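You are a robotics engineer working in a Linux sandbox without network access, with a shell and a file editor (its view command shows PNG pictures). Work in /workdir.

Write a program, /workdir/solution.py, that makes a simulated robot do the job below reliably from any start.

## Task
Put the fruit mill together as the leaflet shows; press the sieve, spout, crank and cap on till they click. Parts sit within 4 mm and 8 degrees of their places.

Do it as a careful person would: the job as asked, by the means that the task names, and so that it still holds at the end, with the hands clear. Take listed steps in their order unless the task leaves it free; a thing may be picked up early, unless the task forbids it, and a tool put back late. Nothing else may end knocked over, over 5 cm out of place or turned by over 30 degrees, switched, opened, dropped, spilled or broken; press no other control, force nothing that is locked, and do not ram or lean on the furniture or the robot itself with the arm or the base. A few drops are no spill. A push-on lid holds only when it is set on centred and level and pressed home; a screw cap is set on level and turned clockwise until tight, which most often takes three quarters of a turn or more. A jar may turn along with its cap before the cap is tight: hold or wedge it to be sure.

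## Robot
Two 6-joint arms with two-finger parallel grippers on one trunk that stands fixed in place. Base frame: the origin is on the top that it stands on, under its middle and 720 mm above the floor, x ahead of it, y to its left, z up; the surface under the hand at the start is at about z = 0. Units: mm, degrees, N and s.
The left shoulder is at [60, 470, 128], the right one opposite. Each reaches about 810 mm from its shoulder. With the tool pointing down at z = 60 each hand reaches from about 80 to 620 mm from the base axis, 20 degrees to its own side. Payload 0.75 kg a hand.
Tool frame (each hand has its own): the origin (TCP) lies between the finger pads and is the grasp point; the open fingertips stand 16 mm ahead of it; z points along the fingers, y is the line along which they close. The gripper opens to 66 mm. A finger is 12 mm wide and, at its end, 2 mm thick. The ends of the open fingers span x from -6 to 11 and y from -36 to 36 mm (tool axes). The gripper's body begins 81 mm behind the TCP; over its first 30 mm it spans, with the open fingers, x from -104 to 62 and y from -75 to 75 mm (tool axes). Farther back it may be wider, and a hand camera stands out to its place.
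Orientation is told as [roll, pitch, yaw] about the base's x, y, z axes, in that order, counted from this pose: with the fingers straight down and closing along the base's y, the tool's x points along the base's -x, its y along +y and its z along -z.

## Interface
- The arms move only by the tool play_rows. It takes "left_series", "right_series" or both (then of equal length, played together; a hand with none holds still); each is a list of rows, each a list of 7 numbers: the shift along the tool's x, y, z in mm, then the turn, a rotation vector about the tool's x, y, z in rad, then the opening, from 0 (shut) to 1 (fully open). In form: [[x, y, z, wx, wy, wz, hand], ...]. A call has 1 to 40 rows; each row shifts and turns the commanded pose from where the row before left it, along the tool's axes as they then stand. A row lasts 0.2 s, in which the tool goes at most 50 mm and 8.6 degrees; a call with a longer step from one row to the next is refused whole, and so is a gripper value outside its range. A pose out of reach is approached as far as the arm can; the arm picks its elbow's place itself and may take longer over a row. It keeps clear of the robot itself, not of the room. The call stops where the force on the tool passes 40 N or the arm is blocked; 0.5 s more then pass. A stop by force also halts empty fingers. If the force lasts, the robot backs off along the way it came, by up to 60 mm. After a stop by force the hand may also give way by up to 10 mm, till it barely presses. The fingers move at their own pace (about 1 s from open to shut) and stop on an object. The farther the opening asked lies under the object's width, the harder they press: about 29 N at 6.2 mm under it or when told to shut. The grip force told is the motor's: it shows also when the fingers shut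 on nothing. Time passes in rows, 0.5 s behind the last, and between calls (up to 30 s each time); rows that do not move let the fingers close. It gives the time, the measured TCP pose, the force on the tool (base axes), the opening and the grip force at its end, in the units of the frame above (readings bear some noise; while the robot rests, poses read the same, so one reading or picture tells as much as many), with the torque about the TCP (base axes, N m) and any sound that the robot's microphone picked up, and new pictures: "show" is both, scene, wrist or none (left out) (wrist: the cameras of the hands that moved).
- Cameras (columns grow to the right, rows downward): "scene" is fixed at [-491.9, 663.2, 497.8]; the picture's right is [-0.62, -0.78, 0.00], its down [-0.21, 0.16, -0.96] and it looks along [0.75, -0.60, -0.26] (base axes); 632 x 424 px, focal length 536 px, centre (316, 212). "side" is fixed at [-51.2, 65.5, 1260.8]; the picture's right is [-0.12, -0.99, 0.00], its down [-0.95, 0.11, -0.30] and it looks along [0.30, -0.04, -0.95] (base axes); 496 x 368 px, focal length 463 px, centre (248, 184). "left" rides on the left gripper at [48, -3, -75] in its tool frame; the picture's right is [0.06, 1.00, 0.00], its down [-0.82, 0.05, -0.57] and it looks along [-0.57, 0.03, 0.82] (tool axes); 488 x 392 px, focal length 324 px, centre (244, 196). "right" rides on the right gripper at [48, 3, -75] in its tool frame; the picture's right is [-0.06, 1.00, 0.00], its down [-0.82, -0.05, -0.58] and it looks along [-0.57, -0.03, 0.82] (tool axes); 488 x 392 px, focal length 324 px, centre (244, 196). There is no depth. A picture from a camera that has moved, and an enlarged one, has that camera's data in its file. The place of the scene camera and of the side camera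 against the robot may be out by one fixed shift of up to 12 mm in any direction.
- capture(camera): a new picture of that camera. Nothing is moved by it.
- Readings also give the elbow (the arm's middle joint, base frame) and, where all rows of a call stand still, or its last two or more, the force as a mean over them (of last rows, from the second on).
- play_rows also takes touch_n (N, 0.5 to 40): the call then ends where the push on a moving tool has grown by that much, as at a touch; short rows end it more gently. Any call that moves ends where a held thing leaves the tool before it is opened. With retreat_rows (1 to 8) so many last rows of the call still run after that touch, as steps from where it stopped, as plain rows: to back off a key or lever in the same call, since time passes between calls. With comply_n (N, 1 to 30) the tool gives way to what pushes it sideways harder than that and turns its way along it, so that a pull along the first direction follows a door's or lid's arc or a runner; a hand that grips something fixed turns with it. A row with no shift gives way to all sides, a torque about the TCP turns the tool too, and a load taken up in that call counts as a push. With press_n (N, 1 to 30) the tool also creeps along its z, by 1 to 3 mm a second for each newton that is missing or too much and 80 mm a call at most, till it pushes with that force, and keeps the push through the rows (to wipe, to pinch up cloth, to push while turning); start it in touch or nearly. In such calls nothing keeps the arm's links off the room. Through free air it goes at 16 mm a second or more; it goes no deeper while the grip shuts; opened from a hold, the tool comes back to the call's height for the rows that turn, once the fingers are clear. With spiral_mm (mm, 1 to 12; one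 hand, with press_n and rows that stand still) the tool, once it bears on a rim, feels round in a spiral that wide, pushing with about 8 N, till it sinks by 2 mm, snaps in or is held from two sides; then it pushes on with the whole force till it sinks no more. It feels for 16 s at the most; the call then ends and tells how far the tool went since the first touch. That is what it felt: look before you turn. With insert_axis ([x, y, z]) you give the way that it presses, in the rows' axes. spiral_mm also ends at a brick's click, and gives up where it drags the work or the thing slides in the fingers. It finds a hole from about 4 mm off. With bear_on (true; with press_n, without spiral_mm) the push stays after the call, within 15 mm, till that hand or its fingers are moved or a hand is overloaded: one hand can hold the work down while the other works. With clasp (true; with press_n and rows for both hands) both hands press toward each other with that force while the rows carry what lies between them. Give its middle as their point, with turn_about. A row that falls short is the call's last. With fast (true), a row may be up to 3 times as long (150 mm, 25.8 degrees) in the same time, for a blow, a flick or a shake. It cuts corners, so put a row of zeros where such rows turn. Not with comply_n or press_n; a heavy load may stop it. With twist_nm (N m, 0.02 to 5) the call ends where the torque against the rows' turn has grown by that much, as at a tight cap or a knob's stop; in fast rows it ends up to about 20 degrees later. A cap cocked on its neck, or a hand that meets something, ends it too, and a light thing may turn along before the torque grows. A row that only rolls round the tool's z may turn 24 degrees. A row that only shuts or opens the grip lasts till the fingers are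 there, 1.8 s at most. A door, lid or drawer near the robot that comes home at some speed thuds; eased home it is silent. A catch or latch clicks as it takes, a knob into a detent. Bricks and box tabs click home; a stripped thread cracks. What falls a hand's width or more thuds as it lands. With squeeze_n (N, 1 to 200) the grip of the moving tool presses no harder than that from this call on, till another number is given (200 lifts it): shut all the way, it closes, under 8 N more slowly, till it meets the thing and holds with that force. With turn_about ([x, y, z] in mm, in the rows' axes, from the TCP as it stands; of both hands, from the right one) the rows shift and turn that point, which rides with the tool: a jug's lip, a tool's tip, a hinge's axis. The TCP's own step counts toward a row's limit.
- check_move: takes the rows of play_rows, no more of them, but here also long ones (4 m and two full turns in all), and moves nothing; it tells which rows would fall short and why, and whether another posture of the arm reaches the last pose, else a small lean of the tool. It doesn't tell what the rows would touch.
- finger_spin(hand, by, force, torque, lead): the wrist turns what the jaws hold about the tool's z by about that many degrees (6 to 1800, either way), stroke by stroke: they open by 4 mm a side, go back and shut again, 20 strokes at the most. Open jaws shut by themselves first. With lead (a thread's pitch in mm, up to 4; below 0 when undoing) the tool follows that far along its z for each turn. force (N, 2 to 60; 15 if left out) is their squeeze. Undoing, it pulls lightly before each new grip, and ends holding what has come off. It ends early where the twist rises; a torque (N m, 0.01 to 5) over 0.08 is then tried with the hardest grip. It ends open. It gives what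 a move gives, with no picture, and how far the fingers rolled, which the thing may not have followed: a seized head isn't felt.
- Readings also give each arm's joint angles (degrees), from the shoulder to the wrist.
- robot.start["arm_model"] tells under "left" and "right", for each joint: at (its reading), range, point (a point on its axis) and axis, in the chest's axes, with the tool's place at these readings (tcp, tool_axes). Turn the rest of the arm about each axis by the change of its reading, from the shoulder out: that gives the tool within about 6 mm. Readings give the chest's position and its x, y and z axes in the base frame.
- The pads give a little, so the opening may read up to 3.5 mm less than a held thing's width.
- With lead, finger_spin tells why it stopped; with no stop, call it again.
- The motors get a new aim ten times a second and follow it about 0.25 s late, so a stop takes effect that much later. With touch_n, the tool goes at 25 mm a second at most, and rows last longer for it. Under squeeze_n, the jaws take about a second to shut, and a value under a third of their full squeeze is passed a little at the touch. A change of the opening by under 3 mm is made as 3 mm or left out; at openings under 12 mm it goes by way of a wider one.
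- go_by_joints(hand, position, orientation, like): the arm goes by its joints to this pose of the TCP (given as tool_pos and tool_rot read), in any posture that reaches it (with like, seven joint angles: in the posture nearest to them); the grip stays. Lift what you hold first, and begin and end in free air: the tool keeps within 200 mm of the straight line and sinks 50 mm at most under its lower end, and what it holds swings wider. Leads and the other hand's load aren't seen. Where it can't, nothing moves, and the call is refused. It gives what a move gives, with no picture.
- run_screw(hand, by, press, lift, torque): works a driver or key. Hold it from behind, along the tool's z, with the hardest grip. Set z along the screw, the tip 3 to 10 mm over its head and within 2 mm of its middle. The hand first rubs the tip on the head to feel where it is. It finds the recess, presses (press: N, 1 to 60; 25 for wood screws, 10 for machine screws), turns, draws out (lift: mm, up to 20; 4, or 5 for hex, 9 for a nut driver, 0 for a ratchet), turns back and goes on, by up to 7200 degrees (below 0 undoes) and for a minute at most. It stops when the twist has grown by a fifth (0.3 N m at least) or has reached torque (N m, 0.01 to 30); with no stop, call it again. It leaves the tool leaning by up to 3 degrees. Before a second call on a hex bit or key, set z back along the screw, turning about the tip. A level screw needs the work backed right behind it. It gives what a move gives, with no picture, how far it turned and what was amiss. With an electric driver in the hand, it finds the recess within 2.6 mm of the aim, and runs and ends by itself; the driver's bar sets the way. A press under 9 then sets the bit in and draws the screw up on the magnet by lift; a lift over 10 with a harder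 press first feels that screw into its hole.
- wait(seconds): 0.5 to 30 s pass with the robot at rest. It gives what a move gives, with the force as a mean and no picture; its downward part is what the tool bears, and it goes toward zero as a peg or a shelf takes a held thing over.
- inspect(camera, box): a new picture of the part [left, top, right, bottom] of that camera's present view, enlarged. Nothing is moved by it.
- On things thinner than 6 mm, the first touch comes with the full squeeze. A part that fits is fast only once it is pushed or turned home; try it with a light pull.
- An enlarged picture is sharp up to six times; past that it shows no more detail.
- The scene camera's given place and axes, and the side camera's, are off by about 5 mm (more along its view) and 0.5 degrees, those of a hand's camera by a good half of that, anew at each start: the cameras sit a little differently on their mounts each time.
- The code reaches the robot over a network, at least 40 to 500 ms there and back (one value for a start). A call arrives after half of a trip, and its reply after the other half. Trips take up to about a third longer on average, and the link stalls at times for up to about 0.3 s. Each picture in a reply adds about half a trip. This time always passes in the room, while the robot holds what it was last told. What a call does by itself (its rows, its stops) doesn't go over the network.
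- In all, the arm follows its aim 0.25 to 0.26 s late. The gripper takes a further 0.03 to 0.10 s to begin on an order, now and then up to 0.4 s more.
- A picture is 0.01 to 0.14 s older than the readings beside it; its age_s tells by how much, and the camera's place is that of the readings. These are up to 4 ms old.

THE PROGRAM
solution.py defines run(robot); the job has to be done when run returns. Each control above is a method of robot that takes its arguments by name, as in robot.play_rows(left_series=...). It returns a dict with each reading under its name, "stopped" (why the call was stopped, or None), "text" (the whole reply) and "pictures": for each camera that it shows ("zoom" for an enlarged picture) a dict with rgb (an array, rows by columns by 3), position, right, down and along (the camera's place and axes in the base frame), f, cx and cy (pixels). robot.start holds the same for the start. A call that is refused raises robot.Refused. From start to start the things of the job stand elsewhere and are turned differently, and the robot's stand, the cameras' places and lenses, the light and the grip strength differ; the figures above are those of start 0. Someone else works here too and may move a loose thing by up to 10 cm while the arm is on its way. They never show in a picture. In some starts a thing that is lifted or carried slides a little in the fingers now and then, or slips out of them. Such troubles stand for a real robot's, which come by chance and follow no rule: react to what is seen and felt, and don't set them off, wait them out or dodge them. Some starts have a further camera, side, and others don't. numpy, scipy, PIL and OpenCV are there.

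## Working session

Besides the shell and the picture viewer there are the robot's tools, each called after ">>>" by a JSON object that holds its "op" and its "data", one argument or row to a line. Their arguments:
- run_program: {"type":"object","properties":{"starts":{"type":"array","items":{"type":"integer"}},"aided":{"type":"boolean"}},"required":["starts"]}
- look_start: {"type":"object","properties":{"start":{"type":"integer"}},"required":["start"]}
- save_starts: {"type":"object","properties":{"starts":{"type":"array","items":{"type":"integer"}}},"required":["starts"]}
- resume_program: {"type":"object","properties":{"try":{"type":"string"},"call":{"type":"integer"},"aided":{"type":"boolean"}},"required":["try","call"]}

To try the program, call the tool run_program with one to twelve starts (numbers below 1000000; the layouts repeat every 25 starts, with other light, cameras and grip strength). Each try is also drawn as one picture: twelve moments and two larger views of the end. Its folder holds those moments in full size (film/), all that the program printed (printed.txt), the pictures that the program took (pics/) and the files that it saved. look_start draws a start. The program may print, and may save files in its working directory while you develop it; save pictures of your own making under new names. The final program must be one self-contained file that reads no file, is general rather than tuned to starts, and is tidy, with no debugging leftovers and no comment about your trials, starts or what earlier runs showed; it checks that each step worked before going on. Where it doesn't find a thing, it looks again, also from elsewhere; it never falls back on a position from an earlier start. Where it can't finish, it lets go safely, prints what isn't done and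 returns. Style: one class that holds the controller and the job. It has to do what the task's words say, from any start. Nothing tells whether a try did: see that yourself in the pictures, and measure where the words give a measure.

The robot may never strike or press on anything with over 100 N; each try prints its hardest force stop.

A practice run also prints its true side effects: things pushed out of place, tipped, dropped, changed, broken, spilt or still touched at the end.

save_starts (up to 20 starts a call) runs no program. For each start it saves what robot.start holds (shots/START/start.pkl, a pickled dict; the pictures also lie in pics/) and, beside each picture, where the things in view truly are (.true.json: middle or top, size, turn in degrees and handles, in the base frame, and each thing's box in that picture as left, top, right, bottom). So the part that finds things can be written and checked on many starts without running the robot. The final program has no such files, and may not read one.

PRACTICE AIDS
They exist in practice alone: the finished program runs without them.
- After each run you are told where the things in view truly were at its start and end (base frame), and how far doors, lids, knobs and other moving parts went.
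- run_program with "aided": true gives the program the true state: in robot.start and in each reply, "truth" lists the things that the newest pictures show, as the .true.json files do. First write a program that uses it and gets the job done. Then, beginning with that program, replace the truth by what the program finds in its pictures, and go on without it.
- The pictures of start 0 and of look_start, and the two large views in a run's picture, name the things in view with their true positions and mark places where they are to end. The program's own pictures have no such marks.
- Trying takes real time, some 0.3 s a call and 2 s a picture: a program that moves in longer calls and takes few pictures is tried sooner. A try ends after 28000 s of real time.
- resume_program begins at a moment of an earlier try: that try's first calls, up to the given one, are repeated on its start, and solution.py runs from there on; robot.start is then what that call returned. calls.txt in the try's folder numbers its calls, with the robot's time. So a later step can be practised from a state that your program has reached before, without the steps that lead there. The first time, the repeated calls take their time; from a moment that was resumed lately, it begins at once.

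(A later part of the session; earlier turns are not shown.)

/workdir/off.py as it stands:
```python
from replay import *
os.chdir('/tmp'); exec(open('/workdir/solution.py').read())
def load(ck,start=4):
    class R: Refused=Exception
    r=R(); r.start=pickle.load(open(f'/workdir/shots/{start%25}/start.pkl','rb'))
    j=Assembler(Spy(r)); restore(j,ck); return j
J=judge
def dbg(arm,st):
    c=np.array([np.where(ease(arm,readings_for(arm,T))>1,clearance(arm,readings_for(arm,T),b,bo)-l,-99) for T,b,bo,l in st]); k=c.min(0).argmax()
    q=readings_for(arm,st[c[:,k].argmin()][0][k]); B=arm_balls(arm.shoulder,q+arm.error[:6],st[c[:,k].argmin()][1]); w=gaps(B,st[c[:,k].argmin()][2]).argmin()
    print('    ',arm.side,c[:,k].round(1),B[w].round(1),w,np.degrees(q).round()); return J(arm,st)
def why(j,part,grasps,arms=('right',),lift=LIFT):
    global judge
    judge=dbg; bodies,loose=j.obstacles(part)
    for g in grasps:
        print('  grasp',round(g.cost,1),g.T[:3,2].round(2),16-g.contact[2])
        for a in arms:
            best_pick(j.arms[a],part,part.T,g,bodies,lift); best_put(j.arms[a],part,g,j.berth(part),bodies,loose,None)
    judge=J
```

```bash
cd /workdir; ls; wc -l src/*.py; cat p4.py; cat p1.py
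```

```text
all_cal.pkl
all_cal2.pkl
all_cal3.pkl
build.py
calib.py
dev.py
devtail.py
e1.py
e2.py
e3.py
ed.py
ev.sh
exp2_base.py
exp_base.py
final_054.py
finger.pkl
geo_all.py
geo_loose.py
geo_mill.py
geo_rack.py
kin.py
layouts.pkl
lg.sh
mill_cal.pkl
mk.sh
mkexp.py
mont.py
off.py
p1.py
p2.py
p3.py
p4.py
pics
plot_sweeps.py
rack_cal.pkl
rack_cams.pkl
raw.py
raw2.py
replay.py
runs
scan.py
shots
sm.py
solution.py
src
src_v1
src_v2
src_v3
src_v4
src_v5
src_v6
st1.py
start0
t1.py
t10.py
t11.py
t12.py
t13.py
t14.py
t15.py
t16.out
t16.py
t17.py
t18.py
t19.py
t2.py
t20.py
t21.py
t22.py
t23.py
t24.py
t25.py
t26.py
t27.py
t28.py
t3.py
t30.py
t31.py
t32.py
t33.py
t34.py
t4.py
t40.py
t41.py
t42.py
t43.py
t44.py
t45.py
t46.py
t47.py
t48.py
t49.py
t5.py
t50.py
t6.py
t7.py
t8.py
t9.py
tab.py
tri.py
x1.py
x10.py
x11.py
x12.py
x13.py
x14.py
x15.py
x16.py
x17.py
x18.py
x19.py
x2.py
x3.py
x4.py
x5.py
x6.py
x7.py
x8.py
x9.py
   249 src/a_geom.py
   208 src/b_vision.py
   189 src/b_vision2.py
   224 src/c_things.py
   200 src/d_arm.py
   273 src/e_plans.py
   308 src/f_job.py
   652 src/g_job.py
     4 src/z_run.py
  2307 total
exec(open('/workdir/p1.py').read().split("if __name__")[0])
for k in (18,4,1,13):
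    j=truejob(k); out=[]
    for part in j.parts:
        for n in range(4):
            p=j.next_move(part); p.part.T=p.berth.T
            if p.berth.final: break
        part.done=True; B=hand_balls(p.grasp.width); B=B[B[:,2]<-25]; bodies=j.bodies(part.name)
        c=lambda S: float(clearance(p.arm,readings_for(p.arm,S),B,bodies))
        lead=apply(p.berth.T,part.lead)
        out.append(f'{part.name} {c(p.put):.0f}/{min(c(nudge(np.r_[0,0,0,np.radians(s)*p.put[:3,1]],lead)@p.put) for s in (5,-5)):.0f}')
    _print(k,*out)
j=load('/workdir/runs/065_start243/ck_trouble101.pkl',18); a=j.arms['right']; B=hand_balls(2)
g=gaps(arm_balls(a.shoulder,a.q+a.error[:6],B),j.bodies()); _print(g.min(),B[g.argmin()] if g.argmin()<len(B) else g.argmin(),np.degrees(a.error[:6]))
exec(open('/workdir/off.py').read())
L=pickle.load(open('/workdir/layouts.pkl','rb'))
NM=dict(bowl='pulp bowl',cup='peel cup',auger='auger',seal='mill seal',collar='brass collar',hopper='hopper',pusher='pusher',sieve='cone sieve',spout='peel spout',crank='crank',cap='crank cap')
def truejob(k):
    class R: Refused=Exception
    r=R(); r.start=pickle.load(open(f'/workdir/shots/{k}/start.pkl','rb')); j=Assembler(Spy(r)); d=L[k]
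    vs=[make_view(r.start['pictures'][c]) for c in ('scene','side') if c in r.start['pictures']]
    j.mill.T=max((pose((x,y,0),about(EZ,-90)) for x in (305,355,405) for y in (-78,-128,-178,-228,-278)),key=lambda T:sum(match([v],j.mill,T,stiffness(8,1),(),8).score for v in vs))
    j.things['leaflet'].T=pose(j.mill.T[:3,3]+(262,-25,0))
    if 'hopper holder' in d: h=d['hopper holder']; j.things['holder'].T=pose((*h['centre'][:2],0),about(EZ,h['yaw']))
    ps=[p for p in j.parts if p.cradle is not None and NM[p.name] in d and p.name!='crank']
    a=np.array([apply(p.cradle,p.middle)[:2] for p in ps]); b=np.array([d[NM[p.name]]['centre'][:2] for p in ps])
    a0,b0=a-a.mean(0),b-b.mean(0); R_=about(EZ,np.degrees(np.arctan2((a0[:,0]*b0[:,1]-a0[:,1]*b0[:,0]).sum(),(a0*b0).sum())))
    j.rack.T=pose(np.r_[b.mean(0)-R_[:2,:2]@a.mean(0),0],R_)
    for p in j.parts:
        if p.cradle is not None: p.T=j.rack.T@p.cradle; continue
        t=d[NM[p.name]]; R_=np.eye(3)
        if t['tilt']>5: R_=about(EZ,TILTDIR.get((k,p.name),t['yaw']))@resting_turns(p)[1][0]
        c=np.array(t['centre']); z0=0 if t['tilt']>5 else round(c[2]-p.middle[2])
        p.T=pose(np.r_[(c-R_@p.middle)[:2],z0-(p.corners@R_[2]).min()],R_)
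    j.fixtures=make_fixtures(j.arms,j.rack)
    j.table=ConvexHull(np.vstack([apply(t.T,t.corners if t.place is None else [t.middle]) for t in j.things.values() if t.T is not None]+[a.shoulder+band(50,[0]) for a in j.arms.values()])[:,:2]).equations
    for a in j.arms.values(): a.q=j.lookout(a,HOME)
    return j
TILTDIR={}
def simulate(j,only=None,verbose=False):
    out=[]
    for part in j.parts:
        for n in range(5):
            if only and part.name not in only: part.T=j.berth(part).T; part.done=True; break
            t=time.time()
            try: p=j.next_move(part)
            except Trouble: out.append(f'{part.name}:NONE'); part.T=j.berth(part).T; part.done=True; break
            if verbose: _print(describe(j,part,p),j.margin)
            s=f"{p.part.name[:3]}{'L' if p.arm.side=='left' else ''}{p.cost:.0f}"+(f'm{j.margin}' if j.margin<MARGINS[0] else '')+('' if p.berth.final else f'>{p.berth.T[0,3]:.0f},{p.berth.T[1,3]:.0f}')+(f'({time.time()-t:.0f}s)' if time.time()-t>6 else '')
            if p.cost>9 or not p.berth.final or j.margin<MARGINS[0] or part.name in('hopper','pusher'): out.append(s)
            p.part.T=p.berth.T
            if p.berth.final: part.done=True; break
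    return ' '.join(out)
if __name__=='__main__' and len(sys.argv)>1:
    for k in eval(sys.argv[1]):
        j=truejob(k); _print(k,j.mill.T[:2,3],simulate(j,sys.argv[2:] or None),flush=True)
```

```bash
cd /workdir; cat src/e_plans.py
```

```text
# ---------------------------------------------------------------- how each part is held and put on
HOVER, LIFT = 55.0, 55.0
SETBACKS = 10
MARGINS = (14, 7, 1)


def make_grasp(point, along, across, width, depth, cost, short=0.0):
    """Depth: how far the fingertips reach past the contact. Short: how far from its seat the part is let go."""
    R, contact = np.c_[np.cross(across, along), across, along], vec(3.2, 0, 16 - depth)
    return Bag(T=pose(point - R @ contact, R), contact=contact, width=width, cost=cost, short=short, soft=False)


def round_grasps(sense, radius, z, width, tilts, depths, cost=0.0):
    """Grasps across a round part, or of its wall. Tilt 0 is square to its axis, 90 along the way that it goes on."""
    grasps = []
    for tilt in tilts:
        along = -EX * np.cos(np.radians(tilt)) + sense * EZ * np.sin(np.radians(tilt))
        for across in (EY, -EY):
            blind = tilt < 60 and np.cross(across, along)[2] * sense > 0
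            price = cost + abs(tilt - tilts[0]) / 8 + 8 * blind
            grasps += [make_grasp(vec(0, radius, z), along, across, width, depth, price + (depths[0] - depth) / 2)
                       for depth in depths]
    return grasps


def soft_grasps(grasps):
    """Light grasps by the fingers' leading corners; they squash the part till something is put through it."""
    return [Bag(**{**vars(g), 'soft': True, 'T': shifted(g.T, 3 * g.T[:3, 0] * np.sign(g.T[2, 0]))}) for g in grasps]


def turned_grasps(grasps, angles):
    """The grasps turned about the part's axis by each of the angles, the first being best."""
    return [Bag(**{**vars(g), 'T': pose(R=about(EZ, a)) @ g.T, 'cost': g.cost + abs(a - angles[0]) / 30})
            for g in grasps for a in angles]


def face_grasps(point, along, width, leans, depth, short):
    """Grasps that close along the part's axis."""
    return [make_grasp(vec(*point), about(EZ, lean) @ along, across, width, depth,
                       4 * (np.cross(across, along)[0] > 0), short) for lean in leans for across in (EZ, -EZ)]


def method(sense, gates, base, grasps, **rest):
    """How a part is put on.

    sense: which way along its z it goes on; base: what it goes onto; run, aside: where that way begins;
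    gates: how far from its seat it meets narrow places; beyond: how far past its seat it is led;
    grasps, holds, rescues: how it is carried, pushed home and turned over;
    leeway: how far short it may rest, at first and after as many pushes as patience allows;
    play: how far beside it may hang; vivid: how much of its colour a view has to show."""
    usual = dict(holds=grasps, rescues=[], run=gates[0] + 25, aside=0, beyond=1.0, leeway=(3, 3.5), play=12, vivid=0.17,
                 patience=2, keyed=False, clicks=False, reversible=False, standing=False)
    progress = dict(bias=np.zeros(3), clicked=False, last=None, steps=0, setbacks=0, searches=0, relaid=0, pushes=0,
                    presses=0)
    return {**usual, **progress, **rest, 'sense': sense, 'gates': gates, 'base': base, 'grasps': grasps}


def make_methods():
    slants, steep, inverted = (30, 40, 20, 50, 10), (90, 70, 110, 50, 130), (-50, -35, -65)
    across = soft_grasps(round_grasps(-1, 0, 3, 55.6, slants, [4]) + round_grasps(-1, 0, 5.4, 55.6, (50, 60), [4], 5))
    leans = (0, -15, 15, -30, 30)

    def knob_grasps(z, tilts, angles):
        grasps = turned_grasps(round_grasps(1, 0, z, 21.6, tilts, [7]), angles)
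        return [Bag(**{**vars(g), 'T': shifted(g.T, KNOB)}) for g in grasps]

    return dict(
        bowl=method(-1, [4], 'mill', round_grasps(-1, 40.1, 39.5, 3.2, steep, [9]), run=20, aside=28, standing=True,
                    patience=5),
        cup=method(-1, [4], 'mill', round_grasps(-1, 0, 40, 49.8, (90, 70, 50, 30), [8])
                   + round_grasps(-1, 23.6, 42, 3.2, steep, [9], 3), standing=True, patience=5,
                   rescues=round_grasps(-1, 0, 30, 47.7, [0], [8]) + round_grasps(-1, 0, 14, 44.5, inverted, [8])),
        auger=method(-1, [118.7, 69.5, 43.0], 'mill', round_grasps(-1, 0, 82, 29, slants, [8]), beyond=3.5,
                     leeway=(3, 7), rescues=round_grasps(-1, 0, 45, 31, (0, -25), [8])),
        seal=method(-1, [17.1], 'mill', across, holds=across + face_grasps((26, 0, 3), -EX, 5.9, [0], 2, 8),
                    rescues=round_grasps(-1, 26, 4, 3.5, steep, [2.5], 12), run=105, leeway=(3, 11), vivid=0.4, play=22,
                    reversible=True),
        sieve=method(-1, [10.8], 'mill', round_grasps(-1, 0, 25, 39.8, slants, [8, 5]), clicks=True, run=100,
                     rescues=round_grasps(-1, 0, 25, 39.8, (-10, -35, -50), [8])),
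        spout=method(-1, [12.4], 'sieve', round_grasps(-1, 0, 12, 31.2, slants, [6, 4]), clicks=True,
                     rescues=round_grasps(-1, 0, 12, 31.2, (-10, -35, -50), [6])),
        collar=method(1, [38.5], 'auger', round_grasps(1, 0, 5, 23.4, slants + (0, -10), [5, 3.5, 2.5, 1.5]),
                      leeway=(3, 4), reversible=True),
        crank=method(1, [26.3], 'auger',
                     face_grasps((23, 0, 4), EY, 6, leans, 5, 1.5) + face_grasps((23, 0, 4), -EY, 6, leans, 5, 1.5),
                     holds=turned_grasps(round_grasps(1, 0, 6, 22, slants, [5, 2.5]), (180, 160, 200, 140, 220)),
                     rescues=knob_grasps(-30, (45, 0, -45, 25), (90, -90))
                     + turned_grasps(round_grasps(1, 0, 12, 22, (-45, -60), [3]), (90, -90)),
                     nudges=knob_grasps(-39, (35, 45, 25, 55, 15), (180, 165, 195, 150, 210)), clicks=True, keyed=True),
        cap=method(1, [12.2], 'auger', round_grasps(1, 0, 8, 21.2, (15, 25, 5, 35, -5, -15, 50), [5, 3.5, 2.5]),
                   clicks=True, rescues=round_grasps(1, 0, 11, 21.2, inverted, [5, 3.5])),
        hopper=method(-1, [20.4], 'mill', round_grasps(-1, 45.4, 67, 3.6, steep, [7.5]), leeway=(4, 5),
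                      rescues=round_grasps(-1, 0, 11, 30.8, (-20, -35, -50, -5, 10), [6])),
        pusher=method(-1, [21.5], 'hopper', round_grasps(-1, 0, 88, 24.6, (90, 70, 50, 30, 40), [6]), run=93,
                      leeway=(7, 7), rescues=round_grasps(-1, 0, 60, 14.4, (0, 20, 45, -20, -45), [6])))


def make_fixtures(arms, rack):
    """Room taken up by the robot's mast and bases, and by the other kit that stands left of the rack."""
    solids = [block((-250, 50), (-70, 35), (0, 900))]
    for arm in arms.values():
        solids.append(lathe([(0, 0), (112, 0), (112, 25), (98, 45), (98, 190), (0, 190)],
                            pose(arm.shoulder * (1, 1, 0))))
    edge = 200 if rack.T is None else apply(rack.T, rack.corners)[:, 1].max() + 35
    solids += [block((170, 760), (edge, 900), (0, 125)), block((190, 760), (edge + 190, 900), (0, 215)),
               hull([(x, y, z) for x, z in ((520, 0), (660, 270), (760, 0)) for y in (edge + 20, 900)])]
    return [([solid], np.eye(4)) for solid in solids]


def shifted(T, shift):
    T = np.array(T)
    T[..., :3, 3] += shift
    return T


def backed(T, distance):
    return shifted(T, -distance * T[..., :3, 2])


def rolled(T, degrees):
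    """The pose turned about its own z by each of the angles."""
    turns = np.tile(np.eye(4), (len(degrees), 1, 1))
    turns[:, :3, :3] = turned(2, np.radians(degrees))
    return T @ turns


def joint_path(arm, a, b, pace=1.0):
    """Evenly spaced postures after a, up to b, close enough together for one row each."""
    T = chain(arm.shoulder, a + (b - a) * np.linspace(0, 1, 9)[:, None])[0]
    shift = np.linalg.norm(np.diff(T[:, :3, 3], axis=0), axis=1).max()
    turn = np.degrees(np.linalg.norm(rotvec(np.swapaxes(T[:-1, :3, :3], 1, 2) @ T[1:, :3, :3]), axis=1)).max()
    count = int(max(8 * shift / 30, 8 * turn / 6, np.degrees(abs(b - a).max()) / 6) / pace) + 1
    return a + (b - a) * (np.arange(count)[:, None] + 1) / count


def riding(arm, gap=None):
    """Balls that fill the hand and its load."""
    balls = hand_balls(arm.gap if gap is None else gap)
    return balls if arm.load is None else np.vstack([balls, moved(arm.grip, arm.load.balls)])


def clearance(arm, q, balls, bodies, most=40.0):
    """The least free distance round the arm in each of the postures."""
    return gaps(arm_balls(arm.shoulder, q + arm.error[:6], balls), bodies, most).min(-1)


def find_route(arm, goal, bodies, random):
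    """Postures that lead to the goal with room to spare, or None."""
    balls = riding(arm)
    ends = np.array([arm.q, goal])
    room = clearance(arm, ends, balls, bodies)
    tips = tool_pose(arm, ends)

    def trial(stops):
        stops = [arm.q] + stops + [goal]
        path = np.vstack([joint_path(arm, a, b) for a, b in zip(stops, stops[1:])])
        gone = np.linalg.norm(tool_pose(arm, path)[:, None, :3, 3] - tips[:, :3, 3], axis=2)
        free = clearance(arm, path, balls, bodies)
        need = np.minimum((room - 3 + 0.2 * np.maximum(gone - 30, 0)).min(1), 30)
        return (free - need).min() if (free > np.minimum(need, 12) - 3).all() else -np.inf, path

    def raised(T, height):
        q = readings_for(arm, shifted(T, EZ * max(height - T[2, 3], 30)))
        return q.clip(*RANGES[arm.side])

    def tucked(q):
        return np.r_[q[0], np.radians([-18, 92]), 0.3 * q[3], np.radians(92), q[5]]

    best = trial([])
    high = [[raised(T, height) for T in tips] for height in (0, 220, 300)]
    ways = [stops for a, b in high for stops in ([a], [b], [a, b])]
    ways += [[a, tucked(arm.q), tucked(goal), b] for a, b in high]
    for k in range(60):
        if best[0] >= -k / 4:
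            break
        if k >= len(ways):
            a, b = high[k % 3]
            via = tucked(arm.q + (goal - arm.q) * random.uniform(-0.2, 1.2, 6)) + random.normal(0, 0.25, 6)
            ways.append([a, via.clip(*RANGES[arm.side]), b])
        best = max(best, trial(ways[k]), key=lambda t: t[0])
    return best[1] if np.isfinite(best[0]) else None


def strain(arm, q):
    """A cost for postures near the joints' limits, or with the wrist or the elbow nearly straight."""
    return (np.maximum(8 - ease(arm, q), 0) + np.maximum(30 - np.degrees(q[..., 4]), 0) / 2
            + np.maximum(50 - np.degrees(q[..., 2]), 0) / 3) / 2


def disfavour(arm, q):
    """A cost for postures like one that gave trouble."""
    return sum(4 * (abs(q - shunned).max(-1) < 0.4) for shunned in arm.shunned)


def judge(arm, stations):
    """The cost of each case, for stations given as (stack of tool poses, balls, bodies, least free distance)."""
    postures = [readings_for(arm, T) for T, _, _, _ in stations]
    cost = np.max([np.where(ease(arm, q) > 1, strain(arm, q) + disfavour(arm, q), np.inf) for q in postures], 0)
    cramped = np.zeros(len(cost))
    for q, (_, balls, bodies, least) in zip(postures, stations):
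        alive = np.flatnonzero(np.isfinite(cost))
        if len(alive):
            wanted = 3 + abs(least)
            spare = clearance(arm, q[alive], balls, bodies, least + wanted) - least
            cost[alive[spare < 0]] = np.inf
            cramped[alive] += (1 - spare / wanted) ** 2
    return cost + 4 * cramped


def turns_of(part, T):
    """The poses that a part's symmetry makes the same as T; the first has its x up, if it can."""
    if not part.round:
        return T[None]
    x = np.cross(np.cross(T[:3, 2], EZ if abs(T[2, 2]) < 0.95 else EX), T[:3, 2])
    level = pose(T[:3, 3], np.c_[unit(x), np.cross(T[:3, 2], unit(x)), T[:3, 2]])
    return rolled(level, np.arange(0, 360, 10))


def slant(T):
    """How far the fingers are from pointing down, in degrees."""
    return np.degrees(np.arccos(np.clip(-T[..., 2, 2], -1, 1)))


def opened(grasp, room):
    return min(grasp.width + 2 * room, WIDEST)


def best_pick(arm, part, T, grasp, bodies, lift=LIFT):
    """The cost and the tool's pose of the best way to take the part, resting at T, with this grasp."""
    G = turns_of(part, T) @ grasp.T
    wide, shut = hand_balls(opened(grasp, 9)), hand_balls(grasp.width)
    every = bodies + [(part.shell, T)]
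    cost = judge(arm, [(G, shut, bodies, 0), (G, wide, every, 0.5), (backed(G, 20), wide, every, 1),
                       (backed(G, HOVER), wide, every, 5)] + [(shifted(G, lift * EZ), shut, bodies, 5)] * (lift > 0))
    cost += slant(G) / 20 + abs(G[:, 2, 1]) * 6
    return cost.min(), G[cost.argmin()]


def best_put(arm, part, grasp, berth, bodies, loose, start=None):
    """The cost and the tool's pose of the best way to carry the part into the berth, or to push it there from start."""
    swings = np.arange(-90, 91, 15) if part.keyed and grasp.short else np.zeros(1)
    seats = rolled(berth.T, swings) if part.keyed else turns_of(part, berth.T)
    S = shifted(seats @ grasp.T, -grasp.short * berth.way)
    if start is not None:
        k = (S[:, :3, :3] * start[:3, :3]).sum((1, 2)).argmax()
        S, swings = S[[k]], swings[[k % len(swings)]]
    wide, shut = hand_balls(opened(grasp, 3.5)), hand_balls(grasp.width)
    load = np.vstack([shut, moved(inverse(grasp.T), part.balls)])
    stations = [(S, shut, bodies, -0.5), (S, wide, bodies, 0), (backed(S, HOVER), wide, bodies, 5)]
    if start is None:
        stations += [(S, load, loose, -3.5), (shifted(S, -berth.way * part.gates[0]), shut, bodies, 0.5),
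                     (shifted(S, berth.entry + grasp.short * berth.way), load, bodies, 3)]
    cost = judge(arm, stations) + slant(S) / 20 + abs(S[:, 2, 1]) * 6 + abs(swings) / 15
    if part.clicks and not grasp.short:
        cost += np.maximum(drag(arm, S, berth.way) - 8, 0) / 3
    camera = S @ arm.mount
    cost += 8 * (1 - dots(camera[:, :3, 2], unit(berth.landmark - camera[:, :3, 3])))
    return cost.min(), S[cost.argmin()]


def parking(T):
    """The berth for setting a part down at T."""
    return Bag(T=T, way=-EZ, final=False, entry=LIFT * EZ)


def vantages(arm, point, distance, bodies):
    """Postures from which the hand's camera sees a point from that far, beside the fingers and from different sides."""
    T = np.array([pose(R=heading(yaw, tilt)) for yaw in range(0, 360, 15) for tilt in (0, 15, 30, -15)])
    T[:, :3, 3] = point - T[:, :3, :3] @ (arm.mount[:3, 3] + distance * vec(-0.34, 0, 0.94))
    cost = judge(arm, [(T, hand_balls(WIDEST), bodies, 20)]) + slant(T) / 15
    return [readings_for(arm, T[k]) for k in peaks(-cost, T[:, :3, 0], 1.0, 4)]
```

```bash
cd /workdir; cat src/g_job.py | sed -n 1,340p
```

```text
    def look_at(self, point, distance, count):
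        """Views of a point from different sides, by whichever arm gets there more easily."""
        arms = [arm for arm in self.arms.values() if arm.load is None]
        options = [(vantages(arm, point, distance, self.bodies())[:count], arm) for arm in arms]
        postures, arm = max(options, key=lambda option: len(option[0]))
        self.open_hand(arm)
        views = []
        for q in postures:
            self.travel(arm, q)
            views.append(self.anchored(self.look(arm)))
        return views

    def anchored(self, view):
        """The view, with its camera's pose corrected by the mill or the rack that it shows."""
        for mark in (self.mill, self.rack):
            found = match([view], mark, mark.T, stiffness(5, 1), self.screens(mark.name), 12)
            if found.score > 0.25 and found.points > 100:
                view.T = mark.T @ inverse(found.T) @ view.T
                break
        return view

    def open_hand(self, arm):
        if arm.opening < 1:
            self.set_grip(arm, WIDEST)

    def find_again(self, part):
        """Looks for a part that has gone: round where it last was, unless that has just misled; then everywhere."""
        table, views, last, attempt = floor_grid((-40, 760), (-720, 300), 6), [], part.last, part.searches
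        part.last, part.searches = None, attempt + 1
        if last is not None and attempt % 2 == 0:
            views = self.look_at(last * (1, 1, 0.5), 330, 3)
            if self.locate(views, part, around(table, last, 170)):
                return
        for arm in self.arms.values():
            self.open_hand(arm)
            views += self.look_round(arm, attempt)
            if self.locate(views, part, table):
                return
        raise Trouble(f'the {part.name} is nowhere to be seen')

    def expected(self, views, part):
        """The fits of a part where it may well be: in its cradle, or on the way to its seat."""
        berth, others = self.berth(part), self.screens(part.name)
        poses = [shifted(T, -d * berth.way) for T in rolled(berth.T, range(-75, 76, 25) if part.keyed else [0])
                 for d in (np.arange(0, part.run, 7) if part.cradle is not None else [0])] * (part is self.due())
        for T in poses + ([] if part.cradle is None else [self.rack.T @ part.cradle]):
            near = best_views(views, part, T, 3, others)
            if near and np.mean([tinted(view, part, T, others) for view in near]) > 0.2:
                found = match(near, part, T, stiffness(4, 5), others, 6)
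                found.colour = np.mean([tinted(view, part, found.T, others) for view in near])
                yield found

    def locate(self, views, part, places):
        """Finds a part in the views; what is doubtful is looked at from nearer by."""
        if part.cradle is not None:
            yaws = [about(EZ, yaw) @ self.rack.T[:3, :3] for yaw in range(-32, 33, 8)]
            nearby = around(floor_grid((0, 700), (-400, 400), 8), self.rack.T[:3, 3], 130)
            rack = self.search(views, self.rack, [yaws], nearby, 2)
            if rack and rack.score > 0.25 and rack.points > 300 and norm(rack.T[:3, 3] - self.rack.T[:3, 3]) > 10:
                self.move_rack(rack.T)

        def best_of(fits):
            return max((f for f in fits if f and f.score > 0.14), default=None, key=evidence)

        for enough in (0.33, 0.24):
            found = best_of([*self.expected(views, part), self.find(views, part, places)])
            if found is None or found.score < 0.33:
                askew = self.find_askew(views, part, places)
                if askew and askew.score > (found.score if found else 0.14) + 0.04:
                    found = best_of([found, askew])
            if found is None:
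                return False
            others = self.screens(part.name)
            found = match_thread(best_views(views, part, found.T, 3, others), part, found, others)
            if found.score > enough and found.colour > 0.2:
                part.T = found.T
                return True
            if enough > 0.3:
                middle = apply(found.T, part.middle)
                views, places = self.look_at(middle, 240, 3), around(places, middle, 60)
        return False

    # ------------------------------------------------------------ planning
    def berth(self, part):
        """A part's place on the mill, the way in which it goes on and the offset at which that way begins."""
        T = self.mill.T @ part.place
        way = part.sense * T[:3, 2]
        return Bag(T=T, way=way, final=True, entry=part.aside * self.mill.T[:3, 0] - part.run * way,
                   landmark=apply(self.mill.T, vec(10, 0, 70)))

    def obstacles(self, part, left_out=()):
        """What the hand must keep clear of, and what the part itself must keep clear of on its seat."""
        return (self.bodies(part.name, *left_out),
                self.bodies(part.name, 'mill', *left_out, *(p.name for p in self.parts if p.done)))

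    def plan(self, part, grasps, left_out=(), lift=LIFT):
        """The best arm, grasp and tool poses to take the part and bring it to its place, or None."""
        berth, (bodies, loose) = self.berth(part), self.obstacles(part, left_out)
        best = Bag(cost=np.inf)
        for grasp in sorted(grasps, key=lambda g: g.cost):
            for arm in self.arms.values():
                cost = grasp.cost + (arm.side == 'left')
                if cost < best.cost:
                    taking, G = best_pick(arm, part, part.T, grasp, bodies, lift)
                    if cost + taking < best.cost:
                        putting, S = best_put(arm, part, grasp, berth, bodies, loose, None if lift else G)
                        if cost + taking + putting < best.cost:
                            best = Bag(cost=cost + taking + putting, part=part, arm=arm, grasp=grasp,
                                       pick=inverse(part.T) @ G, put=S, berth=berth)
        return best if np.isfinite(best.cost) else None

    def stations(self, part, arms):
        """Poses in which the part could be set down, the roomiest and handiest for these arms first."""
        spots = floor_grid((110, 600), (-600, 140), 20)
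        spots = spots[(spots[:, :2] @ self.table[:, :2].T + self.table[:, 2]).max(1) < -20]
        inside = footing(self.rack, spots)
        spots[inside > 0, 2] = BOARD

        def room_among(bodies):
            free = [gaps(np.c_[spots + z * EZ, np.zeros(len(spots))], bodies, 150, False) for z in (3, 35)]
            return np.min(free, 0) - part.radius

        cradles = (self.rack.shell[1:], self.rack.T)
        room = np.minimum(room_among(self.bodies(part.name, 'rack') + [cradles]), abs(inside) - part.radius)
        handiest = vec(330, np.mean([dict(right=-200, left=40)[arm.side] for arm in arms]), 0)
        worth = np.minimum(room, 35) - np.linalg.norm(spots - handiest, axis=1) / 12
        if part is not self.due():
            busy = [((-150, 290), (-95, 95), self.mill.T), ((-190, 190), (-600, 600), self.rack.T)]
            busy += [((-110, 110), (-110, 110), pose(p.T[:3, 3]))
                     for p in self.parts[:2] + [self.due() or part] if p is not part and self.loose(p)]
            worth += sum(np.minimum(room_among([([block(x, y, (-200, 200))], T)]), 0) for x, y, T in busy) / 2
        for spot in spots[peaks(np.where(room > 0, worth, -np.inf), spots, 40, 30)]:
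            for turns in resting_turns(part):
                for R in turns[::2]:
                    yield pose(spot - EZ * (part.corners @ R[2]).min() - vec(1, 1, 0) * (R @ part.middle), R)

    def stopover(self, part, holder=None, limit=np.inf, left_out=(), helps=lambda T: True):
        """A plan to set the part down where it can be taken well and where that helps, or None."""
        berth, (bodies, loose) = self.berth(part), self.obstacles(part, left_out)

        def best_few(grasps, rate):
            rated = [(rate(arm, grasp)[0] + grasp.cost, arm, grasp) for arm in self.arms.values() for grasp in grasps]
            rated = sorted((option for option in rated if option[0] < limit), key=lambda option: option[0])
            return [option for k, option in enumerate(rated)
                    if not any(o[1] is option[1] and angle(o[2].T[:3, 2], option[2].T[:3, 2]) < 15
                               and o[2].T[:3, 1] @ option[2].T[:3, 1] > 0 for o in rated[:k])][:8]

        def cheapest(options, T):
            rated = [(cost + taking, S, arm, grasp) for cost, arm, grasp in options
                     for taking, S in [best_pick(arm, part, T, grasp, bodies)]]
            return min(rated, key=lambda option: option[0])

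        first = [(0, holder, holder.grasp)] if holder else best_few(
            part.grasps + part.rescues, lambda arm, grasp: best_pick(arm, part, part.T, grasp, bodies))
        second = best_few(part.grasps, lambda arm, grasp: best_put(arm, part, grasp, berth, bodies, loose))
        if not first or not second:
            return None
        best, useless = None, []
        for k, T in zip(range(300), self.stations(part, (first[0][1], second[0][1]))):
            spot = apply(T, part.middle)
            if best and limit < 6 + first[0][0] / 3 + second[0][0] + k / (30 if part is self.due() else 3):
                break
            if any(norm((spot - other)[:2]) < 5 for other in useless):
                continue
            setting, S, arm, grasp = cheapest(first, T)
            cost = 3 + setting / 3
            if cost + second[0][0] < limit and (cost := cost + cheapest(second, T)[0]) < limit:
                if not helps(T):
                    useless.append(spot)
                    continue
                pick = None if holder else inverse(part.T) @ best_pick(arm, part, part.T, grasp, bodies)[1]
                limit, best = cost, Bag(cost=cost, part=part, arm=arm, grasp=grasp, pick=pick, put=S, berth=parking(T))
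        return best

    def next_move(self, part):
        """The plan for the part, with as wide a margin round loose things as there is room for."""
        for self.margin in MARGINS:
            if plan := self.best_move(part):
                plan.part.relaid += not plan.berth.final
                return plan
        self.lose(part, part.T, 'cannot be taken where it lies')

    def best_move(self, part):
        """The plan that puts the part on; failing that, one that lays it down better or clears its way."""
        plan = self.plan(part, part.grasps)
        if plan and plan.cost > 16 and not part.relaid:
            plan = self.stopover(part, limit=plan.cost - 2) or plan
        berth = self.berth(part)
        ends = [apply(T, part.middle) for T in (part.T, berth.T, shifted(berth.T, berth.entry))]
        near = {p.name: min(norm(apply(p.T, p.middle) - end) for end in ends) - p.radius
                for p in self.parts if p is not part and self.loose(p) and p.relaid < 3}
        names = sorted((name for name in near if near[name] < 170), key=near.get)
        plan = plan or self.stopover(part)
        for group in [*itertools.permutations(names, 1), *itertools.permutations(names[:3], 2)]:
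            other = self.things[group[0]]
            if not plan and self.feasible(part, group, other, other.T):
                plan = self.stopover(other, helps=lambda T: self.feasible(part, group[1:], other, T))
        return plan

    def feasible(self, part, left_out, other, T):
        """Whether the part could be handled if some things were gone and another one stood at T."""
        truly, other.T = other.T, T
        plan = self.plan(part, part.grasps, left_out) or self.stopover(part, left_out=left_out)
        other.T = truly
        return plan is not None

    def revise(self, arm):
        """The plan for the held part, made anew if that has slid in the fingers."""
        plan, part = arm.plan, arm.load
        slide = nudge_between(arm.grasp.T, inverse(arm.grip), apply(arm.grasp.T, arm.grasp.contact))
        if part.round:
            slide = nudge_between(plan.put, self.tool_for(plan), apply(plan.put, FINGERTIP))
        if norm(slide[:3]) > 4 or norm(slide[3:]) > 0.12:
            arm.grasp = Bag(**{**vars(arm.grasp), 'T': inverse(arm.grip)})
            cost, S = best_put(arm, part, arm.grasp, self.berth(part), *self.obstacles(part))
            if plan.berth.final and np.isfinite(cost):
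                arm.plan = Bag(**{**vars(plan), 'grasp': arm.grasp, 'put': S})
            else:
                arm.plan = self.stopover(part, arm) or plan
        return arm.plan

    # ------------------------------------------------------------ taking a part
    def racked(self, part):
        if part.cradle is None or part.T is None:
            return False
        step = nudge_between(self.rack.T @ part.cradle, part.T, part.T[:3, 3])
        return norm(step[:3]) < 8 and angle(part.T[:3, 2], self.rack.T[:3, 0]) < 6

    def move_rack(self, T):
        for part in self.parts:
            if self.racked(part):
                part.T = T @ inverse(self.rack.T) @ part.T
        self.rack.T = T

    def sight_rack(self, views, reach, pivot):
        """Corrects the place of the rack together with the parts in it."""
        racked = [part for part in self.parts if self.racked(part)]
        solids = self.rack.solids + [placed(s, inverse(self.rack.T) @ part.T) for part in racked for s in part.solids]
        found = match(views, Bag(solids=solids), self.rack.T, stiffness((12, 12, 3), (0.4, 0.4, 1.5)),
                      self.screens('rack', *(part.name for part in racked)), reach, pivot=pivot)
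        if found.score > 0.18:
            self.move_rack(found.T)
        return found.score > 0.18

    def lose(self, part, T, why):
        part.T, part.last, part.done = None, apply(T, part.middle), False
        raise Trouble(f'the {part.name} {why}')

    def shows(self, view, part, found):
        return found.score > 0.15 and tinted(view, part, found.T, self.screens(part.name)) > part.vivid

    def observe(self, view, part, reach):
        """Corrects the place of a resting part by one view."""
        tries = [(part.T, stiffness((8, 8, 1.5), (1, 1, 1 if abs(part.T[2, 2]) > 0.95 else 6)), reach)]
        if part.T[2, 3] > 90:
            tries = [(part.T, stiffness((2, 2, 0.2 if part.T[2, 2] > 0.95 else 6), (3, 3, 10), part.T[:3, :3]), reach)]
        if self.racked(part) and self.sight_rack([view], reach, part.T[:3, 3]):
            tries.insert(0, (part.T, stiffness((1, 1, 3), (1.5, 1.5, 5), part.T[:3, :3]), min(reach, 8)))
        for T, prior, reach in tries:
            found = match([view], part, T, prior, self.screens(part.name), reach)
            if self.shows(view, part, found):
                part.T = found.T
                return
        self.lose(part, part.T, 'is not where it was seen')

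    def reach_for(self, plan, shift=np.zeros(3)):
        """Brings the open fingers round the part, or so far beside it."""
        arm, part = plan.arm, plan.part
        self.set_grip(arm, opened(plan.grasp, 9 + norm(shift)))
        self.travel(arm, readings_for(arm, backed(shifted(part.T @ plan.pick, shift), HOVER)))
        arm.refuge = tool_pose(arm)
        for reach, distance, tolerance in ((42 if part.T[2, 3] < 90 else 20, 24, 1.5), (8, 0, 0.8)):
            self.observe(self.look(arm), part, reach)
            G = backed(shifted(part.T @ plan.pick, shift), distance)
            if self.approach(arm, G, G[:3, 2], tolerance, 8) > 2.5 * tolerance:
                if self.approach(arm, G, G[:3, 2], 2.5 * tolerance, 4) > 2.5 * tolerance + 1:
                    arm.adrift = True
                    raise Trouble(f'the {arm.side} hand does not get to the {part.name}')

    def take(self, plan):
        arm, part, grasp, rack = plan.arm, plan.part, plan.grasp, self.rack.T
        self.reach_for(plan)
        start = tool_pose(arm)
        self.set_grip(arm, 0, squeeze_n=12 if grasp.soft else 200)
        arm.load, arm.grip, arm.grasp, arm.plan = part, inverse(plan.pick), grasp, plan
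        arm.grip[[0, 2], 3] = (inverse(start) @ part.T)[[0, 2], 3]
        part.T = None
        if norm(self.rack.T[:3, 3] - rack[:3, 3]) < 15:
            self.move_rack(rack)
        if not self.check_load(arm, self.look(arm), 12) and abs(arm.gap - grasp.width + 1) > 2.5:
            self.leave(arm, 'was not taken properly')

    def leave(self, arm, why):
        """Opens the fingers on a part that rests on something."""
        part, arm.load = arm.load, None
        self.set_grip(arm, opened(arm.grasp, 6), squeeze_n=200)
        self.lose(part, tool_pose(arm) @ arm.grip, why)

    def check_load(self, arm, view, reach=0):
        """Makes sure that something is in the fingers; tells whether the view shows how the part lies there."""
        tool, part, grasp = tool_pose(arm, view.q), arm.load, arm.grasp
        reach = 36 if grasp.soft else reach
        felt = arm.gap > max(0.6, 0.3 * grasp.width)
        if felt and grasp.soft and arm.gap < grasp.width - 5:
            return True
        if felt or grasp.width < 5:
            pivot, prior = apply(tool, grasp.contact), stiffness((3, 0.6, 3), (2, 8, 2), tool[:3, :3])
            fits = []
            for turn in (0, 0, 12, -12, 25, -25, 40, -40, 60, -60)[:1 if grasp.soft else None]:
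                T = nudge(np.r_[0, 0, 0, np.radians(turn) * tool[:3, 1]], pivot) @ tool @ arm.grip
                found = match([view], part, T, prior, self.screens(), 24 if fits else reach, pivot=pivot)
                fits.append((self.shows(view, part, found) * (found.score - 0.09 * bool(fits)), found.T))
                if fits[0][0] > 0.22:
                    break
            score, T = max(fits, key=lambda fit: fit[0])
            if score > 0.15:
                arm.grip = inverse(tool) @ T
                return True
        if not felt:
            arm.load = None
            self.lose(part, tool @ arm.grip, 'is not in the fingers')
        return False

    def fetch(self, part):
        plan = self.next_move(part)
        self.take(plan)
        arm, low = plan.arm, tool_pose(plan.arm)
        refuge, arm.refuge = arm.refuge, None
        self.line(arm, shifted(low, LIFT * EZ))
        if not self.check_load(arm, self.look(arm), 12) and not plan.grasp.soft:
            self.line(arm, low)
            arm.refuge = refuge
            self.leave(arm, 'does not lie well in the fingers')
        plan.part.searches = 0

    # ------------------------------------------------------------ putting a part on
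    def sight_seat(self, arm, part, view, reach):
        """The shift from where the part's seat is thought to be to where this view has it."""
        held = [] if arm.load is None else [(part.shell, tool_pose(arm, view.q) @ arm.grip)]
```

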